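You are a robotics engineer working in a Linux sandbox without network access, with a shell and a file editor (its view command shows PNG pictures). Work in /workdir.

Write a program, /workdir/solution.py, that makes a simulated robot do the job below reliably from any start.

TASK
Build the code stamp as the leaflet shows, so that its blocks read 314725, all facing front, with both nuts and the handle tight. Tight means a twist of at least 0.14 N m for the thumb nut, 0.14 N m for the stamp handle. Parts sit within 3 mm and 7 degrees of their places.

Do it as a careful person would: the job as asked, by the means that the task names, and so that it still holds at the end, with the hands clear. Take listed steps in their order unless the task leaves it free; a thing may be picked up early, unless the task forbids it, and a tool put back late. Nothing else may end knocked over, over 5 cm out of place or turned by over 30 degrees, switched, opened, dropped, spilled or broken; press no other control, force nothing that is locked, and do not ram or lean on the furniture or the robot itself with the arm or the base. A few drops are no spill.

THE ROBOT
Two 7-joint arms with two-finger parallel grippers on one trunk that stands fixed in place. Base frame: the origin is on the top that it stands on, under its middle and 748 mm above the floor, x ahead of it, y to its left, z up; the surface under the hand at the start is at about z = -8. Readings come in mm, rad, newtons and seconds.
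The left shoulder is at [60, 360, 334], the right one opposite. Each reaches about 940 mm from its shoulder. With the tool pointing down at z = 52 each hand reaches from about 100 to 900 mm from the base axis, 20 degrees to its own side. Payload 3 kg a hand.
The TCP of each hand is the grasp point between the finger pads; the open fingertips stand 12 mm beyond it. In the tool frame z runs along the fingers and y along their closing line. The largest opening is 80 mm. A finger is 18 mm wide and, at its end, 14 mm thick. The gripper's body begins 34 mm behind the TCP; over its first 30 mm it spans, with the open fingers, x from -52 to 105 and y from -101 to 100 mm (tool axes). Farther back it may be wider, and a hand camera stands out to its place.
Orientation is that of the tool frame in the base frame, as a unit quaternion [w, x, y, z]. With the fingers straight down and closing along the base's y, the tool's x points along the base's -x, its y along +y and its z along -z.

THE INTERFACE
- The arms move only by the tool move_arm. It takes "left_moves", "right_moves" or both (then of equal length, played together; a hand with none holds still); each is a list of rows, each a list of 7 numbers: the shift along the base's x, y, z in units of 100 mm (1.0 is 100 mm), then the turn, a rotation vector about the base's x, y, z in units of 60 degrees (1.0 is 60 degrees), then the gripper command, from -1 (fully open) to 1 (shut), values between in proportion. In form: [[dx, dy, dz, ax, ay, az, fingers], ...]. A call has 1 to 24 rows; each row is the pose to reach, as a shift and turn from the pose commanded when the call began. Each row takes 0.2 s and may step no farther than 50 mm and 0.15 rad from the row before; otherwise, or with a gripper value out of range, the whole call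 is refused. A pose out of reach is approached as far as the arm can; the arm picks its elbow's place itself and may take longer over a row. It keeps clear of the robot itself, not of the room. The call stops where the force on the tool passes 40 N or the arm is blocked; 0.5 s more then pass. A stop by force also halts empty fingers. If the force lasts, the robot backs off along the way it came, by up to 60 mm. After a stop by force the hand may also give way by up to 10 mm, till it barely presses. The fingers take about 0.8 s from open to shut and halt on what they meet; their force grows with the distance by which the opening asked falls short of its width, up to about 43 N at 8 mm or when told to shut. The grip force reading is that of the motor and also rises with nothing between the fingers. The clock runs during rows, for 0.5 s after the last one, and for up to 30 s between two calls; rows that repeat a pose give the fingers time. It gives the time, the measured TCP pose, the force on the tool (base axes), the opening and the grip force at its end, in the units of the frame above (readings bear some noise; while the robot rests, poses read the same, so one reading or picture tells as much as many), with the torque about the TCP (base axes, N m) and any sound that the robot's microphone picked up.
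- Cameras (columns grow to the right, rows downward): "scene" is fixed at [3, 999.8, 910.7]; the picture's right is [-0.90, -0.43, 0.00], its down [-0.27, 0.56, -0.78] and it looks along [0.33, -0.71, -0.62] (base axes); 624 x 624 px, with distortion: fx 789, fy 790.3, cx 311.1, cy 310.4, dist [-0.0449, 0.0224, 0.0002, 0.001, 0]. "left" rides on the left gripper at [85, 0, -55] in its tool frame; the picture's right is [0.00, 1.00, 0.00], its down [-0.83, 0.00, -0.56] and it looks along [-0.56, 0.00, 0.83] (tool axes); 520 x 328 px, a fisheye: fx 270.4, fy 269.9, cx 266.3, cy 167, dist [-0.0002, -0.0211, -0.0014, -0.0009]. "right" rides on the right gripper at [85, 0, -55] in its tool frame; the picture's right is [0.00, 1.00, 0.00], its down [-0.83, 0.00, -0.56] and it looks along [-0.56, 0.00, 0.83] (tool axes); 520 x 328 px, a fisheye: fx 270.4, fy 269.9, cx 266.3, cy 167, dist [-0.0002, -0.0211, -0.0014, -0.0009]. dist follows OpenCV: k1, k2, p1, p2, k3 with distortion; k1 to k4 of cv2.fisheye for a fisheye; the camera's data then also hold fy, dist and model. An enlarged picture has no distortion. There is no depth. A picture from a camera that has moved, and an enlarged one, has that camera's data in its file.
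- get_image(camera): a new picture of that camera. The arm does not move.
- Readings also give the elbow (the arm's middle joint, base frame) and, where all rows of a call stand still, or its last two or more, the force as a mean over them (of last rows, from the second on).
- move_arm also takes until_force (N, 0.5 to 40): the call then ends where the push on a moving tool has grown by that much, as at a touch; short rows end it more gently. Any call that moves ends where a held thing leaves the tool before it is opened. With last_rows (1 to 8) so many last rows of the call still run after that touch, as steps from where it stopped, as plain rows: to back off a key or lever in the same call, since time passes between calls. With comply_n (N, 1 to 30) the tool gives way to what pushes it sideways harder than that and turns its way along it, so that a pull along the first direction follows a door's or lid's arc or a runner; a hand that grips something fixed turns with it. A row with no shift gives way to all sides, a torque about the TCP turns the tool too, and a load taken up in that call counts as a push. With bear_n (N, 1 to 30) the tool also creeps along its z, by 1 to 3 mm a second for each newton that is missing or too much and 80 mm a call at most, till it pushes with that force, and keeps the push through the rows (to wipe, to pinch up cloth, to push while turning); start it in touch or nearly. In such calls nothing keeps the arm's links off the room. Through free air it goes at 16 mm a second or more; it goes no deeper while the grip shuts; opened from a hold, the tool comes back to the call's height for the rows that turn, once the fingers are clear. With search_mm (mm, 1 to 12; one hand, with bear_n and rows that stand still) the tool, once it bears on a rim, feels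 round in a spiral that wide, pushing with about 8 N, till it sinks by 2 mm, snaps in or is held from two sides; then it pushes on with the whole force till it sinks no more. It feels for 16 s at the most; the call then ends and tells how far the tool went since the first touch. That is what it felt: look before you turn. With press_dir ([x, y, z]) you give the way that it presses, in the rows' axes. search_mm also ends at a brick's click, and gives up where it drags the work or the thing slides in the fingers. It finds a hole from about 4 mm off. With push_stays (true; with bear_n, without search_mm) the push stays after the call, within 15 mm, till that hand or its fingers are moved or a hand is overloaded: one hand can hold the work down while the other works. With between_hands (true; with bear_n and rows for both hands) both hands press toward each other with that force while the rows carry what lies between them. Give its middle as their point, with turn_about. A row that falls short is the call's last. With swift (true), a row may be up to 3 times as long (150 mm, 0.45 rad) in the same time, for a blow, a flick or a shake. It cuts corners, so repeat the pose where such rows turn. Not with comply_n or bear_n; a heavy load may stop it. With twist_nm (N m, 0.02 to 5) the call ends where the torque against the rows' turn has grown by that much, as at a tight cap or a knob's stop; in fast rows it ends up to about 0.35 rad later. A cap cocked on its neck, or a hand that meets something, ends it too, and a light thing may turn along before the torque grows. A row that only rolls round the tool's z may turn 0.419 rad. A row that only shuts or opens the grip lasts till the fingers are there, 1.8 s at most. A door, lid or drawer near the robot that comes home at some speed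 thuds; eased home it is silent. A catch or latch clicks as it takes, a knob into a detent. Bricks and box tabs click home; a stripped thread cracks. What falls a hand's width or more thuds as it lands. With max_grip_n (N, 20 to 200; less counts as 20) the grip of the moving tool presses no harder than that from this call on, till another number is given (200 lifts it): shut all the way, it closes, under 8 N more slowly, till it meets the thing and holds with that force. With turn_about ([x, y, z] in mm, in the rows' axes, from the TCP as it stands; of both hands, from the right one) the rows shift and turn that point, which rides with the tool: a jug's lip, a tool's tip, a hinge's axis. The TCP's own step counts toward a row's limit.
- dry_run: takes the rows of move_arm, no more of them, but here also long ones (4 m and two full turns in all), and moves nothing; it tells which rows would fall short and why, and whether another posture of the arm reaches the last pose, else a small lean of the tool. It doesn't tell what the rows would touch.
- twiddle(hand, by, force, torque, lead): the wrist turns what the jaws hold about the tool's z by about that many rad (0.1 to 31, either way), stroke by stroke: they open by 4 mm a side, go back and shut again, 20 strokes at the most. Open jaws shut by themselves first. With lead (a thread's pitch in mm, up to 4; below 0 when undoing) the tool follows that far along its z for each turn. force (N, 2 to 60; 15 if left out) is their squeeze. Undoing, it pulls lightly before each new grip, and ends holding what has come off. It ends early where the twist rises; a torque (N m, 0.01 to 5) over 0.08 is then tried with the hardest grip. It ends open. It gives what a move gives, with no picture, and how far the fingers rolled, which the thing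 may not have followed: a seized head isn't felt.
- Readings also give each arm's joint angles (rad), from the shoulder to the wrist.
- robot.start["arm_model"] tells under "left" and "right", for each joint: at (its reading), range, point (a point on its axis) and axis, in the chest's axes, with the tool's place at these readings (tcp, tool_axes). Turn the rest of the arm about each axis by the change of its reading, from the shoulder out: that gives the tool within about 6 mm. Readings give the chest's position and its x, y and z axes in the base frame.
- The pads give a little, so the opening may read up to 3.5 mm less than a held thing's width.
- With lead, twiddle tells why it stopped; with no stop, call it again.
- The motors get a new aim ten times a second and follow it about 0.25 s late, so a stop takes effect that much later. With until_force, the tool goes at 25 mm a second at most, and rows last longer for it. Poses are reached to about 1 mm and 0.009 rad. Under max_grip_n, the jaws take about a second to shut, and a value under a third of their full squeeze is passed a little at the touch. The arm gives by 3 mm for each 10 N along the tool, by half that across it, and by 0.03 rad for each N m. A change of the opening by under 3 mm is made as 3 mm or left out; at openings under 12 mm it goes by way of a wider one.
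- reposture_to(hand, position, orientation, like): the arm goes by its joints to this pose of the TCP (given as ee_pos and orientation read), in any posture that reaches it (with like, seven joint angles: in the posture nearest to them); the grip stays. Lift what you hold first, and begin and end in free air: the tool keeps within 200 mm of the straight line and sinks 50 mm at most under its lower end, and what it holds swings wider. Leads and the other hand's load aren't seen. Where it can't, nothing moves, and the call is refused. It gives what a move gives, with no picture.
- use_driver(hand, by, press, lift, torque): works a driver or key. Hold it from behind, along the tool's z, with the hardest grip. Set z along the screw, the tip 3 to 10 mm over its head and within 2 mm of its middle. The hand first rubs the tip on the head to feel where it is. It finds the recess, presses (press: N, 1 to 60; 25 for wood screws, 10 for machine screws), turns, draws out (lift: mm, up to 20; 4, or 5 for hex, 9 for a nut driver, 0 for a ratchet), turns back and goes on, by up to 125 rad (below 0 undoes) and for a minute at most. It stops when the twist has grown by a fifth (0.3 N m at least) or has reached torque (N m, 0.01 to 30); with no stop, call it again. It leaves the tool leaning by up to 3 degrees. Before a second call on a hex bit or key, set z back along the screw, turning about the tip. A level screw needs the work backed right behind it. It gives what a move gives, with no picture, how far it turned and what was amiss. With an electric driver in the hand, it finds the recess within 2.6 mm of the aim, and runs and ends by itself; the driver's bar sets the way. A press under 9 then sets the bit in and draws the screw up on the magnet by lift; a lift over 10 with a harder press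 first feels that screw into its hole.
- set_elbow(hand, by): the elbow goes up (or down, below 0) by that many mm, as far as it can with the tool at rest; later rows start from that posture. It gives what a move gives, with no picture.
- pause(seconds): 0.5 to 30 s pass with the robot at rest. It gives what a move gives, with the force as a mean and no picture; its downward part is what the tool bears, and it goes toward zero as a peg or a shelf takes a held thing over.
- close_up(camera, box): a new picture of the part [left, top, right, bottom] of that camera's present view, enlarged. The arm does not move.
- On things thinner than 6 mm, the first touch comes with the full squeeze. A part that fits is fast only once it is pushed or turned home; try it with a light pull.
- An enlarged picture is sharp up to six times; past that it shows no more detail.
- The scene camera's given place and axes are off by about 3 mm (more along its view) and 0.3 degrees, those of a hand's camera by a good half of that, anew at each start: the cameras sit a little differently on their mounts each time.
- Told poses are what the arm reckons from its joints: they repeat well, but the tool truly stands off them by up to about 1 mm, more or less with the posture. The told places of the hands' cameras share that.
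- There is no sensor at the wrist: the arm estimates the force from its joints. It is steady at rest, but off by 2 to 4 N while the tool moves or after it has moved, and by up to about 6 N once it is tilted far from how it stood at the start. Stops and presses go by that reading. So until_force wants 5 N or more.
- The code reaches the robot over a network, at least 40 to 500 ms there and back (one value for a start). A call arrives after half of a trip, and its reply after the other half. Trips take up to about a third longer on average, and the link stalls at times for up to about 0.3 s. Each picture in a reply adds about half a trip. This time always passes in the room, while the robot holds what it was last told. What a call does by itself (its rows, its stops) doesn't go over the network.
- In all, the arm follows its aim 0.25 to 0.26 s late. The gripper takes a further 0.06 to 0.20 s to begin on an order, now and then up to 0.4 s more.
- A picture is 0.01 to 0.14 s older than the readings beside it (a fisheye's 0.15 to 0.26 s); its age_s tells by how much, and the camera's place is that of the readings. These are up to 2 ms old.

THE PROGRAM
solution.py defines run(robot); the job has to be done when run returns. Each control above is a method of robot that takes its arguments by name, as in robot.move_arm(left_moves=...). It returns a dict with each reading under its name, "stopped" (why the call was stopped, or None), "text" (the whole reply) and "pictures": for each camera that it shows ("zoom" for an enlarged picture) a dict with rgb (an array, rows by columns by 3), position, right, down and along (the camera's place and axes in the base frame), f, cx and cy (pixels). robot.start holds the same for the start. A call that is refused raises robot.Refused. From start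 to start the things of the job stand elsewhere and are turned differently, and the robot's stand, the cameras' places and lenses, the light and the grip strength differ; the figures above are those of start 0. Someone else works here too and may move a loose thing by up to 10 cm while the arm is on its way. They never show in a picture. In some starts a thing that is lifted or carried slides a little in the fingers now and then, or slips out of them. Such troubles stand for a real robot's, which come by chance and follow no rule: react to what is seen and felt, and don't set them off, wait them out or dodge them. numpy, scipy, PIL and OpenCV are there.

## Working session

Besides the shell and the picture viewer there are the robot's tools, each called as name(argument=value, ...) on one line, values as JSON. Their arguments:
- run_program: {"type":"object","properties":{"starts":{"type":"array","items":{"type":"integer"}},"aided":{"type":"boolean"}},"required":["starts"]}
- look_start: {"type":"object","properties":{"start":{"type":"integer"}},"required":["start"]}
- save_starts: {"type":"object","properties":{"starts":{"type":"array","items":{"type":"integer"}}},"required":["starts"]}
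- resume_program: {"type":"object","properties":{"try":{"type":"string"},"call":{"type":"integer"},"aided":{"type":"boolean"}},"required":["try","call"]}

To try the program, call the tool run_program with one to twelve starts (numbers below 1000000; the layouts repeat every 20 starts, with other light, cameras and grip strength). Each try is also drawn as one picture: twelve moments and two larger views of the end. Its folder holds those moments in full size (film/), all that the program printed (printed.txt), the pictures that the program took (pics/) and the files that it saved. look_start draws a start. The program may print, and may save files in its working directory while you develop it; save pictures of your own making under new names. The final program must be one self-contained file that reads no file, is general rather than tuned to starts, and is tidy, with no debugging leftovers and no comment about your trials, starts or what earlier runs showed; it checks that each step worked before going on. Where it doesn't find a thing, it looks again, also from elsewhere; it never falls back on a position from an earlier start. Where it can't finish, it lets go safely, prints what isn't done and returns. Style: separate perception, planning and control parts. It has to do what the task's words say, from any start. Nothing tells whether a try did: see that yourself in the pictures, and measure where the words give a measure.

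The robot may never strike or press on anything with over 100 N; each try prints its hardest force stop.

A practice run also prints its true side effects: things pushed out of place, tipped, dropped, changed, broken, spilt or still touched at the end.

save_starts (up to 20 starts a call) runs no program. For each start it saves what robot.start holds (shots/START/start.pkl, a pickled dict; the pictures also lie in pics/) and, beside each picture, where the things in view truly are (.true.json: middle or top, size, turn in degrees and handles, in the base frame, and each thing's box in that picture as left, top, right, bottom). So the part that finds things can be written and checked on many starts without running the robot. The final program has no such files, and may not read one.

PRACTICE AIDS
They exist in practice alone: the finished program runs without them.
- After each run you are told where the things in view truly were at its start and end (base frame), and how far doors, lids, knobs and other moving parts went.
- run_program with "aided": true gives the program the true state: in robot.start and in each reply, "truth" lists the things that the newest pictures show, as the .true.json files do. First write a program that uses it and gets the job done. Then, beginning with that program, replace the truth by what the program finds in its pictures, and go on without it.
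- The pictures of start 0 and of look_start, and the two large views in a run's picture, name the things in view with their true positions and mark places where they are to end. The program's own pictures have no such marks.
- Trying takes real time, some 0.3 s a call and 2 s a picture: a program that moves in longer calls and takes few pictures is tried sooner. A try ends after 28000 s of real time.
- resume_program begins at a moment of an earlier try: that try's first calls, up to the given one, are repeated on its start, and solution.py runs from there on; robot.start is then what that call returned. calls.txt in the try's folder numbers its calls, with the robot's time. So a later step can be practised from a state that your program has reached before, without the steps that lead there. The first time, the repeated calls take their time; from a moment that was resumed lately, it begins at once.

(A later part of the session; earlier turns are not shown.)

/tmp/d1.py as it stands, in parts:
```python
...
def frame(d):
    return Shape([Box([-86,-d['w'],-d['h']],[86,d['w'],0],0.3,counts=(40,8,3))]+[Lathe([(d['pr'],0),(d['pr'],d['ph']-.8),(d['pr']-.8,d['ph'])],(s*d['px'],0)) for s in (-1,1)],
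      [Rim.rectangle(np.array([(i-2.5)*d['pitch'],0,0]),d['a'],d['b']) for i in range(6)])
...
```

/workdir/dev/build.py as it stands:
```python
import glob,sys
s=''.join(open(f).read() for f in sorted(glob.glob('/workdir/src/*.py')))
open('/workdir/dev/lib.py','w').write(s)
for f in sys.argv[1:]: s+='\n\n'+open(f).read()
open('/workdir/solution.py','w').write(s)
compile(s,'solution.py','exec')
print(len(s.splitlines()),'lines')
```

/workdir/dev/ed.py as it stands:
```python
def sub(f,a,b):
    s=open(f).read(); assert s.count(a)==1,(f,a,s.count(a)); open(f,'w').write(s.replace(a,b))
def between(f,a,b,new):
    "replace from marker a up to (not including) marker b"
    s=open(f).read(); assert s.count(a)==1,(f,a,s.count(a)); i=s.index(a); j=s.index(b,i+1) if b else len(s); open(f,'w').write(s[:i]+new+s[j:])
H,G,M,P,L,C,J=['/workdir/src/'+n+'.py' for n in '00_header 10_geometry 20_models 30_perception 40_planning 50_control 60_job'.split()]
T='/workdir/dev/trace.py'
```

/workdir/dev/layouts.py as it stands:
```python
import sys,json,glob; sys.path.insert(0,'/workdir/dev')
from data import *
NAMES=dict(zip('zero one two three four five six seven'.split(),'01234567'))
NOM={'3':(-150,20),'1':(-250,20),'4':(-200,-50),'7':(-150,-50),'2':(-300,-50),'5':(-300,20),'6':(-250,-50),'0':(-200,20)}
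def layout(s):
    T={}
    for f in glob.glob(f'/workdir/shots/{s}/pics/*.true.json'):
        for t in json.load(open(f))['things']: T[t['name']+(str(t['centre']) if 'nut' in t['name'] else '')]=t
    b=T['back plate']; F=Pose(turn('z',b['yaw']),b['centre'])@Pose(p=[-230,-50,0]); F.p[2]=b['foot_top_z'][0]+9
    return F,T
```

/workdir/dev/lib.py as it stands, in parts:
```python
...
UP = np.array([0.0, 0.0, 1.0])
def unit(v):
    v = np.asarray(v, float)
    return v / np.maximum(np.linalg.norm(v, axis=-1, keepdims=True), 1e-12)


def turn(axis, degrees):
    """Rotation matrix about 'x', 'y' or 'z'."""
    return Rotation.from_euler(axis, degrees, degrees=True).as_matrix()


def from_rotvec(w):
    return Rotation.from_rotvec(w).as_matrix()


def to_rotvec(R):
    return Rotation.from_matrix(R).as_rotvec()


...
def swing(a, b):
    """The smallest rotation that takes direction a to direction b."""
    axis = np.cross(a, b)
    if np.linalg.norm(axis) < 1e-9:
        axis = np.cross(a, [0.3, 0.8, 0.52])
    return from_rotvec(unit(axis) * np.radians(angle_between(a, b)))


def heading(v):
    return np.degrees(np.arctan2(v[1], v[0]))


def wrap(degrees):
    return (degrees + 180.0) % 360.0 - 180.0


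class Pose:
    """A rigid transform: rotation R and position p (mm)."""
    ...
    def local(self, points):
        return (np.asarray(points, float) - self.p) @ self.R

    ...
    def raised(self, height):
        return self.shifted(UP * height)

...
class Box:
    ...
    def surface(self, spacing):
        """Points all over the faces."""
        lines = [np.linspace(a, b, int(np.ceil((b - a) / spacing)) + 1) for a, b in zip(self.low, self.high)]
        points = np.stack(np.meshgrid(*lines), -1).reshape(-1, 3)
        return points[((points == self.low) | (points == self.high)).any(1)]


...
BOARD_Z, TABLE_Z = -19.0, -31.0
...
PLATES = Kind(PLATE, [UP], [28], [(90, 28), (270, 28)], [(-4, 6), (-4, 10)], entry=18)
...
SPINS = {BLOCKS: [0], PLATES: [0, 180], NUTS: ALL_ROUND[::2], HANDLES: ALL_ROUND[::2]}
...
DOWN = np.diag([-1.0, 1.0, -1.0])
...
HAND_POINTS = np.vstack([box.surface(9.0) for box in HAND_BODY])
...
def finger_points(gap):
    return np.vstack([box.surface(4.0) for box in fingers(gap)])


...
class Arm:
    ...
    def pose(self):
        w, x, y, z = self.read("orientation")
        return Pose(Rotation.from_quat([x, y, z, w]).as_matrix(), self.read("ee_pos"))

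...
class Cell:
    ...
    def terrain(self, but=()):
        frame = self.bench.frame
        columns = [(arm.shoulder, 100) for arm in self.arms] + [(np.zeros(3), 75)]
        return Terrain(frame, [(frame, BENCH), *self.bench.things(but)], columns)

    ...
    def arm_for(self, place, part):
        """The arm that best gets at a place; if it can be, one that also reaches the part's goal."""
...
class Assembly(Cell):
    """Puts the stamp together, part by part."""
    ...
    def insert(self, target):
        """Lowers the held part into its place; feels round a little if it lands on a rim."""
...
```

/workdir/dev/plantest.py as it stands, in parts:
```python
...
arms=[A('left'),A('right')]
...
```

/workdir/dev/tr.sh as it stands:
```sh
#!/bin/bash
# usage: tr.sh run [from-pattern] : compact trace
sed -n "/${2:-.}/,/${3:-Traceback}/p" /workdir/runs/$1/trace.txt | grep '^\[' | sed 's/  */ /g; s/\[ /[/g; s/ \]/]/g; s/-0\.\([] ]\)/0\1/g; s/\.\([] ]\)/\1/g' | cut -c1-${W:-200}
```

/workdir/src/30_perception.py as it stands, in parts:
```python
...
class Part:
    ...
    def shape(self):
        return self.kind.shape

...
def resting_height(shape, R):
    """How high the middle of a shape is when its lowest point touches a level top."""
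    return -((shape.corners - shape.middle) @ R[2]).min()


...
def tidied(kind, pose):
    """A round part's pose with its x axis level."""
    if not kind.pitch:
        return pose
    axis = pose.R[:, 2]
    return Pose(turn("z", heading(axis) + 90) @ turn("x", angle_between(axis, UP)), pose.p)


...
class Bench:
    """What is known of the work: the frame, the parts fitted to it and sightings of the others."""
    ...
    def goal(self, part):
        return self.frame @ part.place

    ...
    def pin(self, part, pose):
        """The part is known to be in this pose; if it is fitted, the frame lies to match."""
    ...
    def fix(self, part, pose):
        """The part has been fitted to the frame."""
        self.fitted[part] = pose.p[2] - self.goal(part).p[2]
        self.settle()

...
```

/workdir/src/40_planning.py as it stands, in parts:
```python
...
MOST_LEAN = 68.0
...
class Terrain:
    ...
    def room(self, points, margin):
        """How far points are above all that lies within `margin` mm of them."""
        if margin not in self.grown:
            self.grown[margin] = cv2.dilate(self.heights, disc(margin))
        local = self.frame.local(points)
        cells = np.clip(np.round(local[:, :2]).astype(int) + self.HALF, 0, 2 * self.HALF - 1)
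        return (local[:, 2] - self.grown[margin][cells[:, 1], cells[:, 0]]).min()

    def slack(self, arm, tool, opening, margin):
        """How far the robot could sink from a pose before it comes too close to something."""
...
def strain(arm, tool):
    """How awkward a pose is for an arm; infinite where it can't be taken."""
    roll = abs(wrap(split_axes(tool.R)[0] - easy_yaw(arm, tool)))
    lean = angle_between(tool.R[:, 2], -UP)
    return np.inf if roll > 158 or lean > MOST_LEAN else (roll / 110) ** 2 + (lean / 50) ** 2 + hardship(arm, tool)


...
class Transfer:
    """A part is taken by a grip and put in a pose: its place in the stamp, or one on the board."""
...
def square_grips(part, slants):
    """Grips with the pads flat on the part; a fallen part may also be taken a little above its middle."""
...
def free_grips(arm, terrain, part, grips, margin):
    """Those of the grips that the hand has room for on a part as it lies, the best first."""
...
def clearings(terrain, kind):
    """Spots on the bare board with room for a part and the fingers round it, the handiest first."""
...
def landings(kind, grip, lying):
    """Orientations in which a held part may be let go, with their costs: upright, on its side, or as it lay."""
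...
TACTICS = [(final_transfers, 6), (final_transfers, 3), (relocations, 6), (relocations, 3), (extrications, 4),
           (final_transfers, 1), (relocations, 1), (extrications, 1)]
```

```bash
cd /workdir && cat > dev/mc.py <<'E'
import sys,time,os; os.environ['OPENBLAS_NUM_THREADS']='1'; sys.path.insert(0,'dev')
from layouts import *
cv2.setNumThreads(1)
class A: 
    def __init__(s,side): s.sense=-1 if side=='left' else 1; s.shoulder=np.array([60,-360*s.sense,334.]); s.side=side
def bench(s):
    F,T=layout(s); b=Bench(F); P={p.name:p for p in b.parts}
    for d,uv in NOM.items(): b.pin(P['block '+d],F@Pose(p=[*uv,-3]))
    b.pin(P['back plate'],F@Pose(p=[230,50,-1])); b.pin(P['left thumb nut'],F@Pose(p=[160,-42,-11.5])); b.pin(P['right thumb nut'],F@Pose(p=[220,-42,-11.5])); b.pin(P['handle'],F@Pose(p=[295,-42,-19]))
    return b
def cell(s):
    c=Assembly.__new__(Assembly); c.arms=[A('left'),A('right')]; c.arm=c.arms[1]; c.bench=bench(s); c.shunned=None; return c
def solve(c,p):
    out=[]; c.shunned=None; fails=0
    for _ in range(7):
        c.arm=arm=c.arm_for(p.middle,p); t=c.terrain([p])
        for tac,m in TACTICS:
            tr=list(tac(arm,t,p,m))
            if tr: break
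        if not tr:
            out.append(arm.side[0]+':none'); c.shunned=arm; fails+=1
            if fails>1: return False,out
            continue
        c.shunned=None; fails=0
        r=min(tr,key=lambda t:t.cost); out.append(f"{arm.side[0]}:{tac.__name__[0].upper()}{m}w{r.grip.width}l{180-(p.pose@r.grip.tool).tilt:.0f}/{180-(r.target@r.grip.tool).tilt:.0f}c{r.cost:.0f}")
        if r.final: return True,out
        T=r.target; ups=[unit(u)*[s,s,1] for u in p.kind.rests for s in (1,-1)]
        if p.kind.pitch: T=tidied(p.kind,T)
        u=max(ups,key=lambda u:T.R[2]@u); R=swing(T.R@u,UP)@T.R; mid=T(p.shape.middle); mid[2]=c.bench.level+resting_height(p.shape,R)
        c.bench.pin(p,Pose(R,mid-R@p.shape.middle))
    return False,out
def home(s):
    c=cell(s); o=[]
    for p in c.bench.wanted:
        ok,out=solve(c,p); c.bench.fix(p,c.bench.goal(p))
        o.append((p.digit or p.name[0].upper())+(out[0][0] if len(out)==1 and 'F6' in out[0] and 'l0/0' in out[0] else '='+','.join(out)+'!!!'*(not ok)))
    return f"{s} "+' '.join(o)
def rand(seed):
    rng=np.random.default_rng(seed); s=rng.integers(20); c=cell(s); b=c.bench; k=rng.integers(10); p=b.wanted[k]
    for q in b.wanted[:k]: b.fix(q,b.goal(q))
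    t=c.terrain([p]); h=b.frame.local(p.middle); face=rng.integers(len(p.kind.rests)); mode=rng.integers(2)
    for _ in range(3000):
        R=turn('z',rng.uniform(0,360) if p.kind is not PLATES else b.frame.yaw+rng.normal(0,20))@swing(unit(p.kind.rests[face]),UP)
        xy=h+turn('z',rng.uniform(0,360))@[rng.uniform(20,100),0,0] if mode else h+(p.place.p+[0,45,0]-h)*rng.uniform()+rng.normal(0,25,3)
        xy[2]=BOARD_Z+resting_height(p.shape,R)-12*(xy[1]<-120 or abs(xy[0])>390)
        P=Pose(R,b.frame(xy)-R@p.shape.middle)
        pts=np.vstack([p.shape.corners]+[so.surface(4.) for so in p.shape.solids if isinstance(so,Box)])
        if t.room(P(pts),1)>-.5: break
    b.pin(p,P); t0=time.time(); ok,out=solve(c,p)
    return ok,f"{seed} L{s} {p.name} f{face} {xy[:2].round()} ax{wrap(heading(R[:,2])-b.frame.yaw):.0f} y{wrap(P.yaw-b.frame.yaw):.0f} {' '.join(out)} {time.time()-t0:.0f}s",len(out),(p.name.split()[0 if p.digit else -1],int(face))
if __name__=='__main__':
    from multiprocessing import Pool
    if len(sys.argv)<2:
        for l in Pool(2).map(home,range(20)): print(l)
    else:
        res=Pool(2).map(rand,eval(sys.argv[1]),1)
        for ok,l,n,_ in res:
            if not ok or n>3 or len(res)<25: print('ok  ' if ok else 'FAIL',l)
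        for key in sorted({r[3] for r in res}): rs=[r for r in res if r[3]==key]; print(key,sum(r[0] for r in rs),'/',len(rs),round(np.mean([r[2] for r in rs]),1),end='; ')
E
rm dev/plantest.py; time python3 dev/mc.py; time timeout 500 python3 dev/mc.py 'range(20)'
```

```text
0 3r 1r 4r 7r 2r 5=r:F6w24l15/15c2 Bl Ll Rl Hl
1 3r 1r 4r 7r 2r 5r Bl Ll Rl H=l:F6w36l15/15c1
2 3r 1r 4r 7r 2r 5r Bl Ll Rl H=l:F6w36l15/15c1
3 3r 1r 4r 7r 2r 5=r:F6w24l15/15c2 Bl Ll Rl Hl
4 3r 1r 4r 7r 2r 5r Bl Ll R=l:F6w26l15/15c2 H=l:F6w36l15/15c1
5 3r 1r 4r 7r 2=r:F6w24l25/25c2 5r Br Ll Rl Hl
6 3r 1r 4r 7r 2=r:F6w24l15/15c2 5r Bl Ll Rl H=l:F6w36l15/15c1
7 3r 1r 4=r:R6w17l15/15c2,r:F6w24l0/0c0 7r 2=r:R6w17l10/10c4,r:F6w24l0/0c0 5r Bl Lr Rl H=l:F6w36l15/15c1
8 3r 1r 4r 7r 2=r:R6w17l20/20c4,r:F6w24l0/0c0 5r Bl Ll R=l:F6w26l15/15c2 H=l:F6w36l25/25c1
9 3r 1r 4r 7r 2=r:F6w24l15/15c3 5=r:F6w24l15/15c2 Bl Lr Rl H=l:F6w36l15/15c1
10 3r 1r 4r 7r 2=r:R6w17l10/10c3,r:F6w24l0/0c0 5r Br Ll Rl Hl
11 3r 1r 4r 7r 2r 5r Bl Ll Rl H=l:F6w36l15/15c1
12 3r 1r 4r 7r 2r 5r Bl Ll Rl H=l:F6w36l15/15c1
13 3r 1r 4r 7r 2r 5r Bl Ll Rl H=l:F6w36l15/15c1
14 3r 1r 4r 7r 2=r:F6w24l15/15c2 5r Bl Ll Rl Hl
15 3r 1r 4r 7r 2r 5=r:F6w24l15/15c2 Bl Ll Rl Hl
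16 3r 1r 4r 7r 2r 5r Bl Ll Rl H=l:F6w36l25/25c1
17 3r 1r 4r 7r 2=r:F6w24l25/25c2 5r Bl Ll Rl Hl
18 3r 1r 4r 7r 2=r:F6w24l15/15c3 5=r:F6w24l15/15c2 Bl Lr Rl H=l:F6w36l15/15c1
19 3r 1r 4r 7r 2r 5r Bl Ll R=l:F6w26l15/15c2 H=l:F6w36l25/25c1
ok   0 L17 back plate f0 [270. 130.] ax83 y-25 r:R3w28l5/5c1 r:F6w28l0/0c1 0s
FAIL 1 L9 block 5 f3 [-275.  -27.] ax145 y-146 r:R6w17l0/0c56 r:R6w24l15/51c26 r:R6w24l30/30c22 r:R6w24l5/5c20 r:R6w24l5/5c20 r:R6w24l5/5c20 r:R6w24l5/5c20 23s
ok   2 L16 block 4 f0 [-138.  -13.] ax101 y34 r:F6w24l0/0c0 0s
ok   3 L16 block 3 f0 [ 7. 44.] ax101 y159 r:F6w24l0/0c3 0s
FAIL 4 L14 handle f1 [355.  -9.] ax-15 y75 l:R6w36l21/21c21 l:R6w36l21/21c21 l:R6w36l21/21c21 l:R6w36l21/21c21 l:R6w36l21/21c21 l:R6w36l21/21c21 l:R6w36l21/21c21 44s
ok   5 L13 right thumb nut f0 [215. -18.] ax98 y-76 l:F6w26l0/0c0 1s
ok   6 L8 block 5 f2 [-25.  44.] ax119 y-151 r:R6w17l25/61c6 r:F6w24l0/0c0 6s
ok   7 L18 back plate f0 [237.  93.] ax104 y-5 l:F6w28l0/0c1 0s
ok   8 L14 block 7 f0 [-129. -137.] ax84 y-161 r:R6w24l0/0c2 r:F6w24l0/0c1 4s
FAIL 9 L8 right thumb nut f2 [135.  14.] ax-163 y-94 l:R6w26l0/0c51 l:R6w26l0/0c52 l:R6w26l0/0c52 l:R6w26l0/0c52 l:R6w26l0/0c52 l:R6w26l0/0c52 l:R6w26l0/0c52 32s
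ok   10 L15 handle f0 [245. -26.] ax101 y39 l:F6w36l0/0c0 1s
ok   11 L2 block 1 f3 [-88.  83.] ax28 y98 r:R6w17l50/20c27 r:R6w17l25/61c7 r:F6w24l0/0c1 9s
FAIL 12 L12 block 4 f3 [-179.   -7.] ax43 y112 r:R6w24l0/0c54 r:R6w24l20/46c27 r:R6w24l10/10c22 r:R6w24l0/0c21 r:R6w24l0/0c20 r:R6w24l0/0c20 r:R6w24l0/0c20 23s
FAIL 13 L17 right thumb nut f2 [218. -16.] ax-96 y-26 l:R6w26l0/0c51 l:R6w26l0/0c52 l:R6w26l0/0c52 l:R6w26l0/0c52 l:R6w26l0/0c52 l:R6w26l0/0c52 l:R6w26l0/0c52 32s
FAIL 14 L3 right thumb nut f1 [86. 64.] ax-96 y-6 r:R6w26l0/0c21 r:R6w26l5/5c20 r:R6w26l5/5c20 r:R6w26l5/5c20 r:R6w26l5/5c20 r:R6w26l5/5c20 r:R6w26l5/5c20 40s
FAIL 15 L18 back plate f0 [226. 124.] ax104 y-16 l:none r:none 1s
ok   16 L10 block 5 f3 [59. 59.] ax-38 y31 r:R6w17l20/50c27 r:R6w17l25/61c6 r:F6w24l0/0c0 11s
ok   17 L14 right thumb nut f0 [119. -10.] ax84 y-75 l:F6w26l0/0c0 0s
ok   18 L17 block 7 f0 [-191. -102.] ax83 y-74 r:F6w24l0/0c2 0s
ok   19 L11 block 2 f1 [-288. -112.] ax172 y-8 r:R6w24l0/0c21 r:R6w24l25/61c7 r:R6w24l0/0c2 r:F6w24l0/0c1 16s
('block', 0) 4 / 4 1.2; ('block', 1) 1 / 1 4.0; ('block', 2) 1 / 1 2.0; ('block', 3) 2 / 4 5.0; ('handle', 0) 1 / 1 1.0; ('handle', 1) 0 / 1 7.0; ('nut', 0) 2 / 2 1.0; ('nut', 1) 0 / 1 7.0; ('nut', 2) 0 / 2 7.0; ('plate', 0) 2 / 3 1.7; 
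real	0m30.651s
user	0m59.236s
sys	0m0.890s

real	2m8.376s
user	4m3.862s
sys	0m0.253s
```

```bash
cd /workdir && PYTHONPATH=dev python3 - <<'E'
from ed import *
between(L,"def landings(","def extrications",'''def landings(kind, grip, lying):
    """Poses over a level top in which a held part may be let go, with their costs.

    It is best put upright, next best on its side, and at worst just as it lay.
    """
    held, options = DOWN @ grip.tool.R.T, [(lying, 80, 4)]
    for (face, up), sign in product(enumerate(kind.rests), (1, -1)):
        if grip.play or np.allclose(up, -UP) or (face == 0 and sign < 0):
            continue
        tip = to_rotvec(swing(held @ (unit(up) * [sign, sign, 1]), UP))
        for ease in {0, kind.topples[face] / 2, kind.topples[face]}:
            if 0 <= np.degrees(np.linalg.norm(tip)) - ease < MOST_LEAN:
                R = from_rotvec(tip - unit(tip) * np.radians(ease)) @ held
                options.append((R, 40 * (face > 0) + ease / 20, kind.topples[face] / 7))
    for R, cost, most_drop in options:
        pose = Pose(R, UP * resting_height(kind.shape, R) - R @ kind.shape.middle)
        tool = pose @ grip.tool
        drop = max(0, 1.5 - tool(finger_points(grip.opening))[:, 2].min(), 3.5 - tool(HAND_POINTS)[:, 2].min())
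        if drop <= most_drop:
            yield pose.raised(drop), cost + drop / 2 + ((180 - tool.tilt) / 70) ** 2


def set_downs(arm, terrain, kind, grip, lying, margin):
    """Ways to let a held part go in a clearing."""
    frame, spots = terrain.frame, clearings(terrain, kind)
    for pose, cost in sorted(landings(kind, grip, lying), key=lambda landing: landing[1])[:3]:
        transfers = []
        for (rank, spot), yaw in product(enumerate(spots), range(0, 360, 20)):
            target = Pose(turn("z", yaw), spot) @ pose
            askew = 0 if kind.pitch else min(abs(wrap(target.yaw + spin - frame.yaw)) for spin in SPINS[kind])
            extra = strain(arm, target @ grip.tool) + rank / 4 + askew / (10 if kind is PLATES else 90)
            transfers.append(Transfer(grip, target, False, grip.cost + cost + extra))
        transfers.sort(key=lambda transfer: transfer.cost)
        free = (transfer for transfer in transfers[:60] if transfer.cost < np.inf
                and terrain.slack(arm, transfer.target @ grip.tool, grip.opening, margin) > 0)
        if best := list(islice(free, 4)):
            return best
    return []


def relocations(arm, terrain, part, margin):
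    """Ways to move a part to a clearing, standing it up if it has fallen over."""
    def promise(grip):
        return grip.cost + min((cost for _, cost in landings(part.kind, grip, part.pose.R)), default=np.inf)

    grips = list(free_grips(arm, terrain, part, square_grips(part, range(-175, 181, 5)), margin))
    for grip in dict.fromkeys(sorted(grips, key=promise)[:30] + grips[:6]):
        yield from set_downs(arm, terrain, part.kind, grip, part.pose.R, margin)


''')
E
python3 dev/build.py; time timeout 580 python3 dev/mc.py 'range(24)'
```

```text
2128 lines
ok   0 L17 back plate f0 [270. 130.] ax83 y-25 r:R3w28l5/5c1 r:F6w28l0/0c1 0s
FAIL 1 L9 block 5 f3 [-275.  -27.] ax145 y-146 r:R6w17l0/0c86 r:R6w24l15/51c47 r:R6w24l30/30c43 r:R6w24l5/5c40 r:R6w24l5/5c40 r:R6w24l5/5c40 r:R6w24l5/5c40 9s
ok   2 L16 block 4 f0 [-138.  -13.] ax101 y34 r:F6w24l0/0c0 0s
ok   3 L16 block 3 f0 [ 7. 44.] ax101 y159 r:F6w24l0/0c3 0s
FAIL 4 L14 handle f1 [355.  -9.] ax-15 y75 l:R6w36l21/21c41 l:R6w36l21/21c41 l:R6w36l21/21c41 l:R6w36l21/21c41 l:R6w36l21/21c41 l:R6w36l21/21c41 l:R6w36l21/21c41 14s
ok   5 L13 right thumb nut f0 [215. -18.] ax98 y-76 l:F6w26l0/0c0 1s
ok   6 L8 block 5 f2 [-25.  44.] ax119 y-151 r:R6w17l25/61c7 r:F6w24l0/0c0 2s
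ok   7 L18 back plate f0 [237.  93.] ax104 y-5 l:F6w28l0/0c1 0s
ok   8 L14 block 7 f0 [-129. -137.] ax84 y-161 r:R6w24l0/0c2 r:F6w24l0/0c1 1s
FAIL 9 L8 right thumb nut f2 [135.  14.] ax-163 y-94 l:R6w26l0/0c81 l:R6w26l0/0c82 l:R6w26l0/0c82 l:R6w26l0/0c82 l:R6w26l0/0c82 l:R6w26l0/0c82 l:R6w26l0/0c82 28s
ok   10 L15 handle f0 [245. -26.] ax101 y39 l:F6w36l0/0c0 1s
ok   11 L2 block 1 f3 [-88.  83.] ax28 y98 r:R6w17l50/20c47 r:R6w17l25/61c8 r:F6w24l0/0c1 3s
FAIL 12 L12 block 4 f3 [-179.   -7.] ax43 y112 r:R6w24l0/0c84 r:R6w24l20/46c47 r:R6w24l10/10c42 r:R6w24l0/0c41 r:R6w24l0/0c40 r:R6w24l0/0c40 r:R6w24l0/0c40 9s
FAIL 13 L17 right thumb nut f2 [218. -16.] ax-96 y-26 l:R6w26l50/30c48 l:R6w26l15/15c41 l:R6w26l5/5c40 l:R6w26l5/5c40 l:R6w26l5/5c40 l:R6w26l5/5c40 l:R6w26l5/5c40 19s
FAIL 14 L3 right thumb nut f1 [86. 64.] ax-96 y-6 r:R6w26l0/0c41 r:R6w26l5/5c40 r:R6w26l5/5c40 r:R6w26l5/5c40 r:R6w26l5/5c40 r:R6w26l5/5c40 r:R6w26l5/5c40 15s
FAIL 15 L18 back plate f0 [226. 124.] ax104 y-16 l:none r:none 1s
ok   16 L10 block 5 f3 [59. 59.] ax-38 y31 r:R6w17l20/50c47 r:R6w17l25/61c7 r:F6w24l0/0c0 4s
ok   17 L14 right thumb nut f0 [119. -10.] ax84 y-75 l:F6w26l0/0c0 0s
ok   18 L17 block 7 f0 [-191. -102.] ax83 y-74 r:F6w24l0/0c2 0s
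ok   19 L11 block 2 f1 [-288. -112.] ax172 y-8 r:R6w24l0/0c41 r:R6w24l25/61c7 r:R6w24l0/0c2 r:F6w24l0/0c1 4s
FAIL 20 L17 block 4 f1 [-121. -101.] ax101 y-79 r:R6w24l5/5c41 r:R6w24l5/5c40 r:R6w24l5/5c40 r:R6w24l5/5c40 r:R6w24l5/5c40 r:R6w24l5/5c40 r:R6w24l5/5c40 11s
ok   21 L6 left thumb nut f1 [220.  -5.] ax-104 y-14 l:R6w26l45/45c44 l:R6w26l25/39c6 l:F6w26l0/0c0 6s
ok   22 L15 block 7 f2 [-46.  72.] ax-160 y-70 r:R6w17l0/0c41 r:R6w17l25/61c7 r:F6w24l0/0c1 3s
FAIL 23 L0 back plate f0 [215.  -4.] ax101 y-1 l:none r:none 1s
('block', 0) 4 / 4 1.2; ('block', 1) 1 / 2 5.5; ('block', 2) 2 / 2 2.5; ('block', 3) 2 / 4 5.0; ('handle', 0) 1 / 1 1.0; ('handle', 1) 0 / 1 7.0; ('nut', 0) 2 / 2 1.0; ('nut', 1) 1 / 2 5.0; ('nut', 2) 0 / 2 7.0; ('plate', 0) 2 / 4 1.8; 
real	1m7.448s
user	2m12.150s
sys	0m0.425s
```

```bash
cd /workdir && ls && wc -l src/*.py
```

```text
dev
pics
runs
shots
solution.py
src
start0
   21 src/00_header.py
  260 src/10_geometry.py
  141 src/20_models.py
  655 src/30_perception.py
  319 src/40_planning.py
  157 src/50_control.py
  575 src/60_job.py
 2128 total
```

```bash
cd /workdir && ls dev runs && cat dev/ed.py dev/build.py dev/t.sh
```

```text
dev:
base.py
build.py
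collect.py
collect2.py
data.py
dims.py
drift.py
ed.py
geo.py
glyphs.txt
hdr.py
hues.py
kin.py
layouts.py
lib.py
mc.py
mech.py
mont.py
parkmap.py
plates.py
ptest.py
reach.py
resume.py
side.py
t.sh
t_measure.py
tops.pkl
tops.py
tr.sh
trace.py

runs:
002_start4
003_start4
004_start4
005_start10
006_start10
007_start8
008_start8
009_start1
009_start2
009_start5
010_start1
011_start10
012_start10
013_start10
014_start10
015_start15
016_start4
017_start4
018_start4
019_start4
020_start4
021_start4
022_start4
023_start4
024_start4
025_start4
026_start4
027_start4
028_start4
029_start4
030_start4
031_start21
031_start25
031_start28
031_start30
032_start50
032_start59
033_start45
033_start47
033_start48
033_start49
033_start52
033_start58
034_start1
035_start62
035_start65
035_start67
035_start68
035_start69
035_start70
035_start71
035_start76
035_start77
035_start79
036_start69
def sub(f,a,b):
    s=open(f).read(); assert s.count(a)==1,(f,a,s.count(a)); open(f,'w').write(s.replace(a,b))
def between(f,a,b,new):
    "replace from marker a up to (not including) marker b"
    s=open(f).read(); assert s.count(a)==1,(f,a,s.count(a)); i=s.index(a); j=s.index(b,i+1) if b else len(s); open(f,'w').write(s[:i]+new+s[j:])
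H,G,M,P,L,C,J=['/workdir/src/'+n+'.py' for n in '00_header 10_geometry 20_models 30_perception 40_planning 50_control 60_job'.split()]
T='/workdir/dev/trace.py'
import glob,sys
s=''.join(open(f).read() for f in sorted(glob.glob('/workdir/src/*.py')))
open('/workdir/dev/lib.py','w').write(s)
for f in sys.argv[1:]: s+='\n\n'+open(f).read()
open('/workdir/solution.py','w').write(s)
compile(s,'solution.py','exec')
print(len(s.splitlines()),'lines')
#!/bin/bash
# usage: t.sh run from to : trace with repeats folded
W=${W:-170} /workdir/dev/tr.sh "$@" | sed 's/ [0-9.]*s$//; s/the commanded pose is now.*one//; s/row [0-9]*: //' | awk '{k=$0; sub(/^\[[0-9]+\|[0-9]+s\]/,"",k); if(k==p){n++} else {if(n)printf " x%d",n+1; n=0; printf "\n%s",$0}; p=k} END{print ""}'
```

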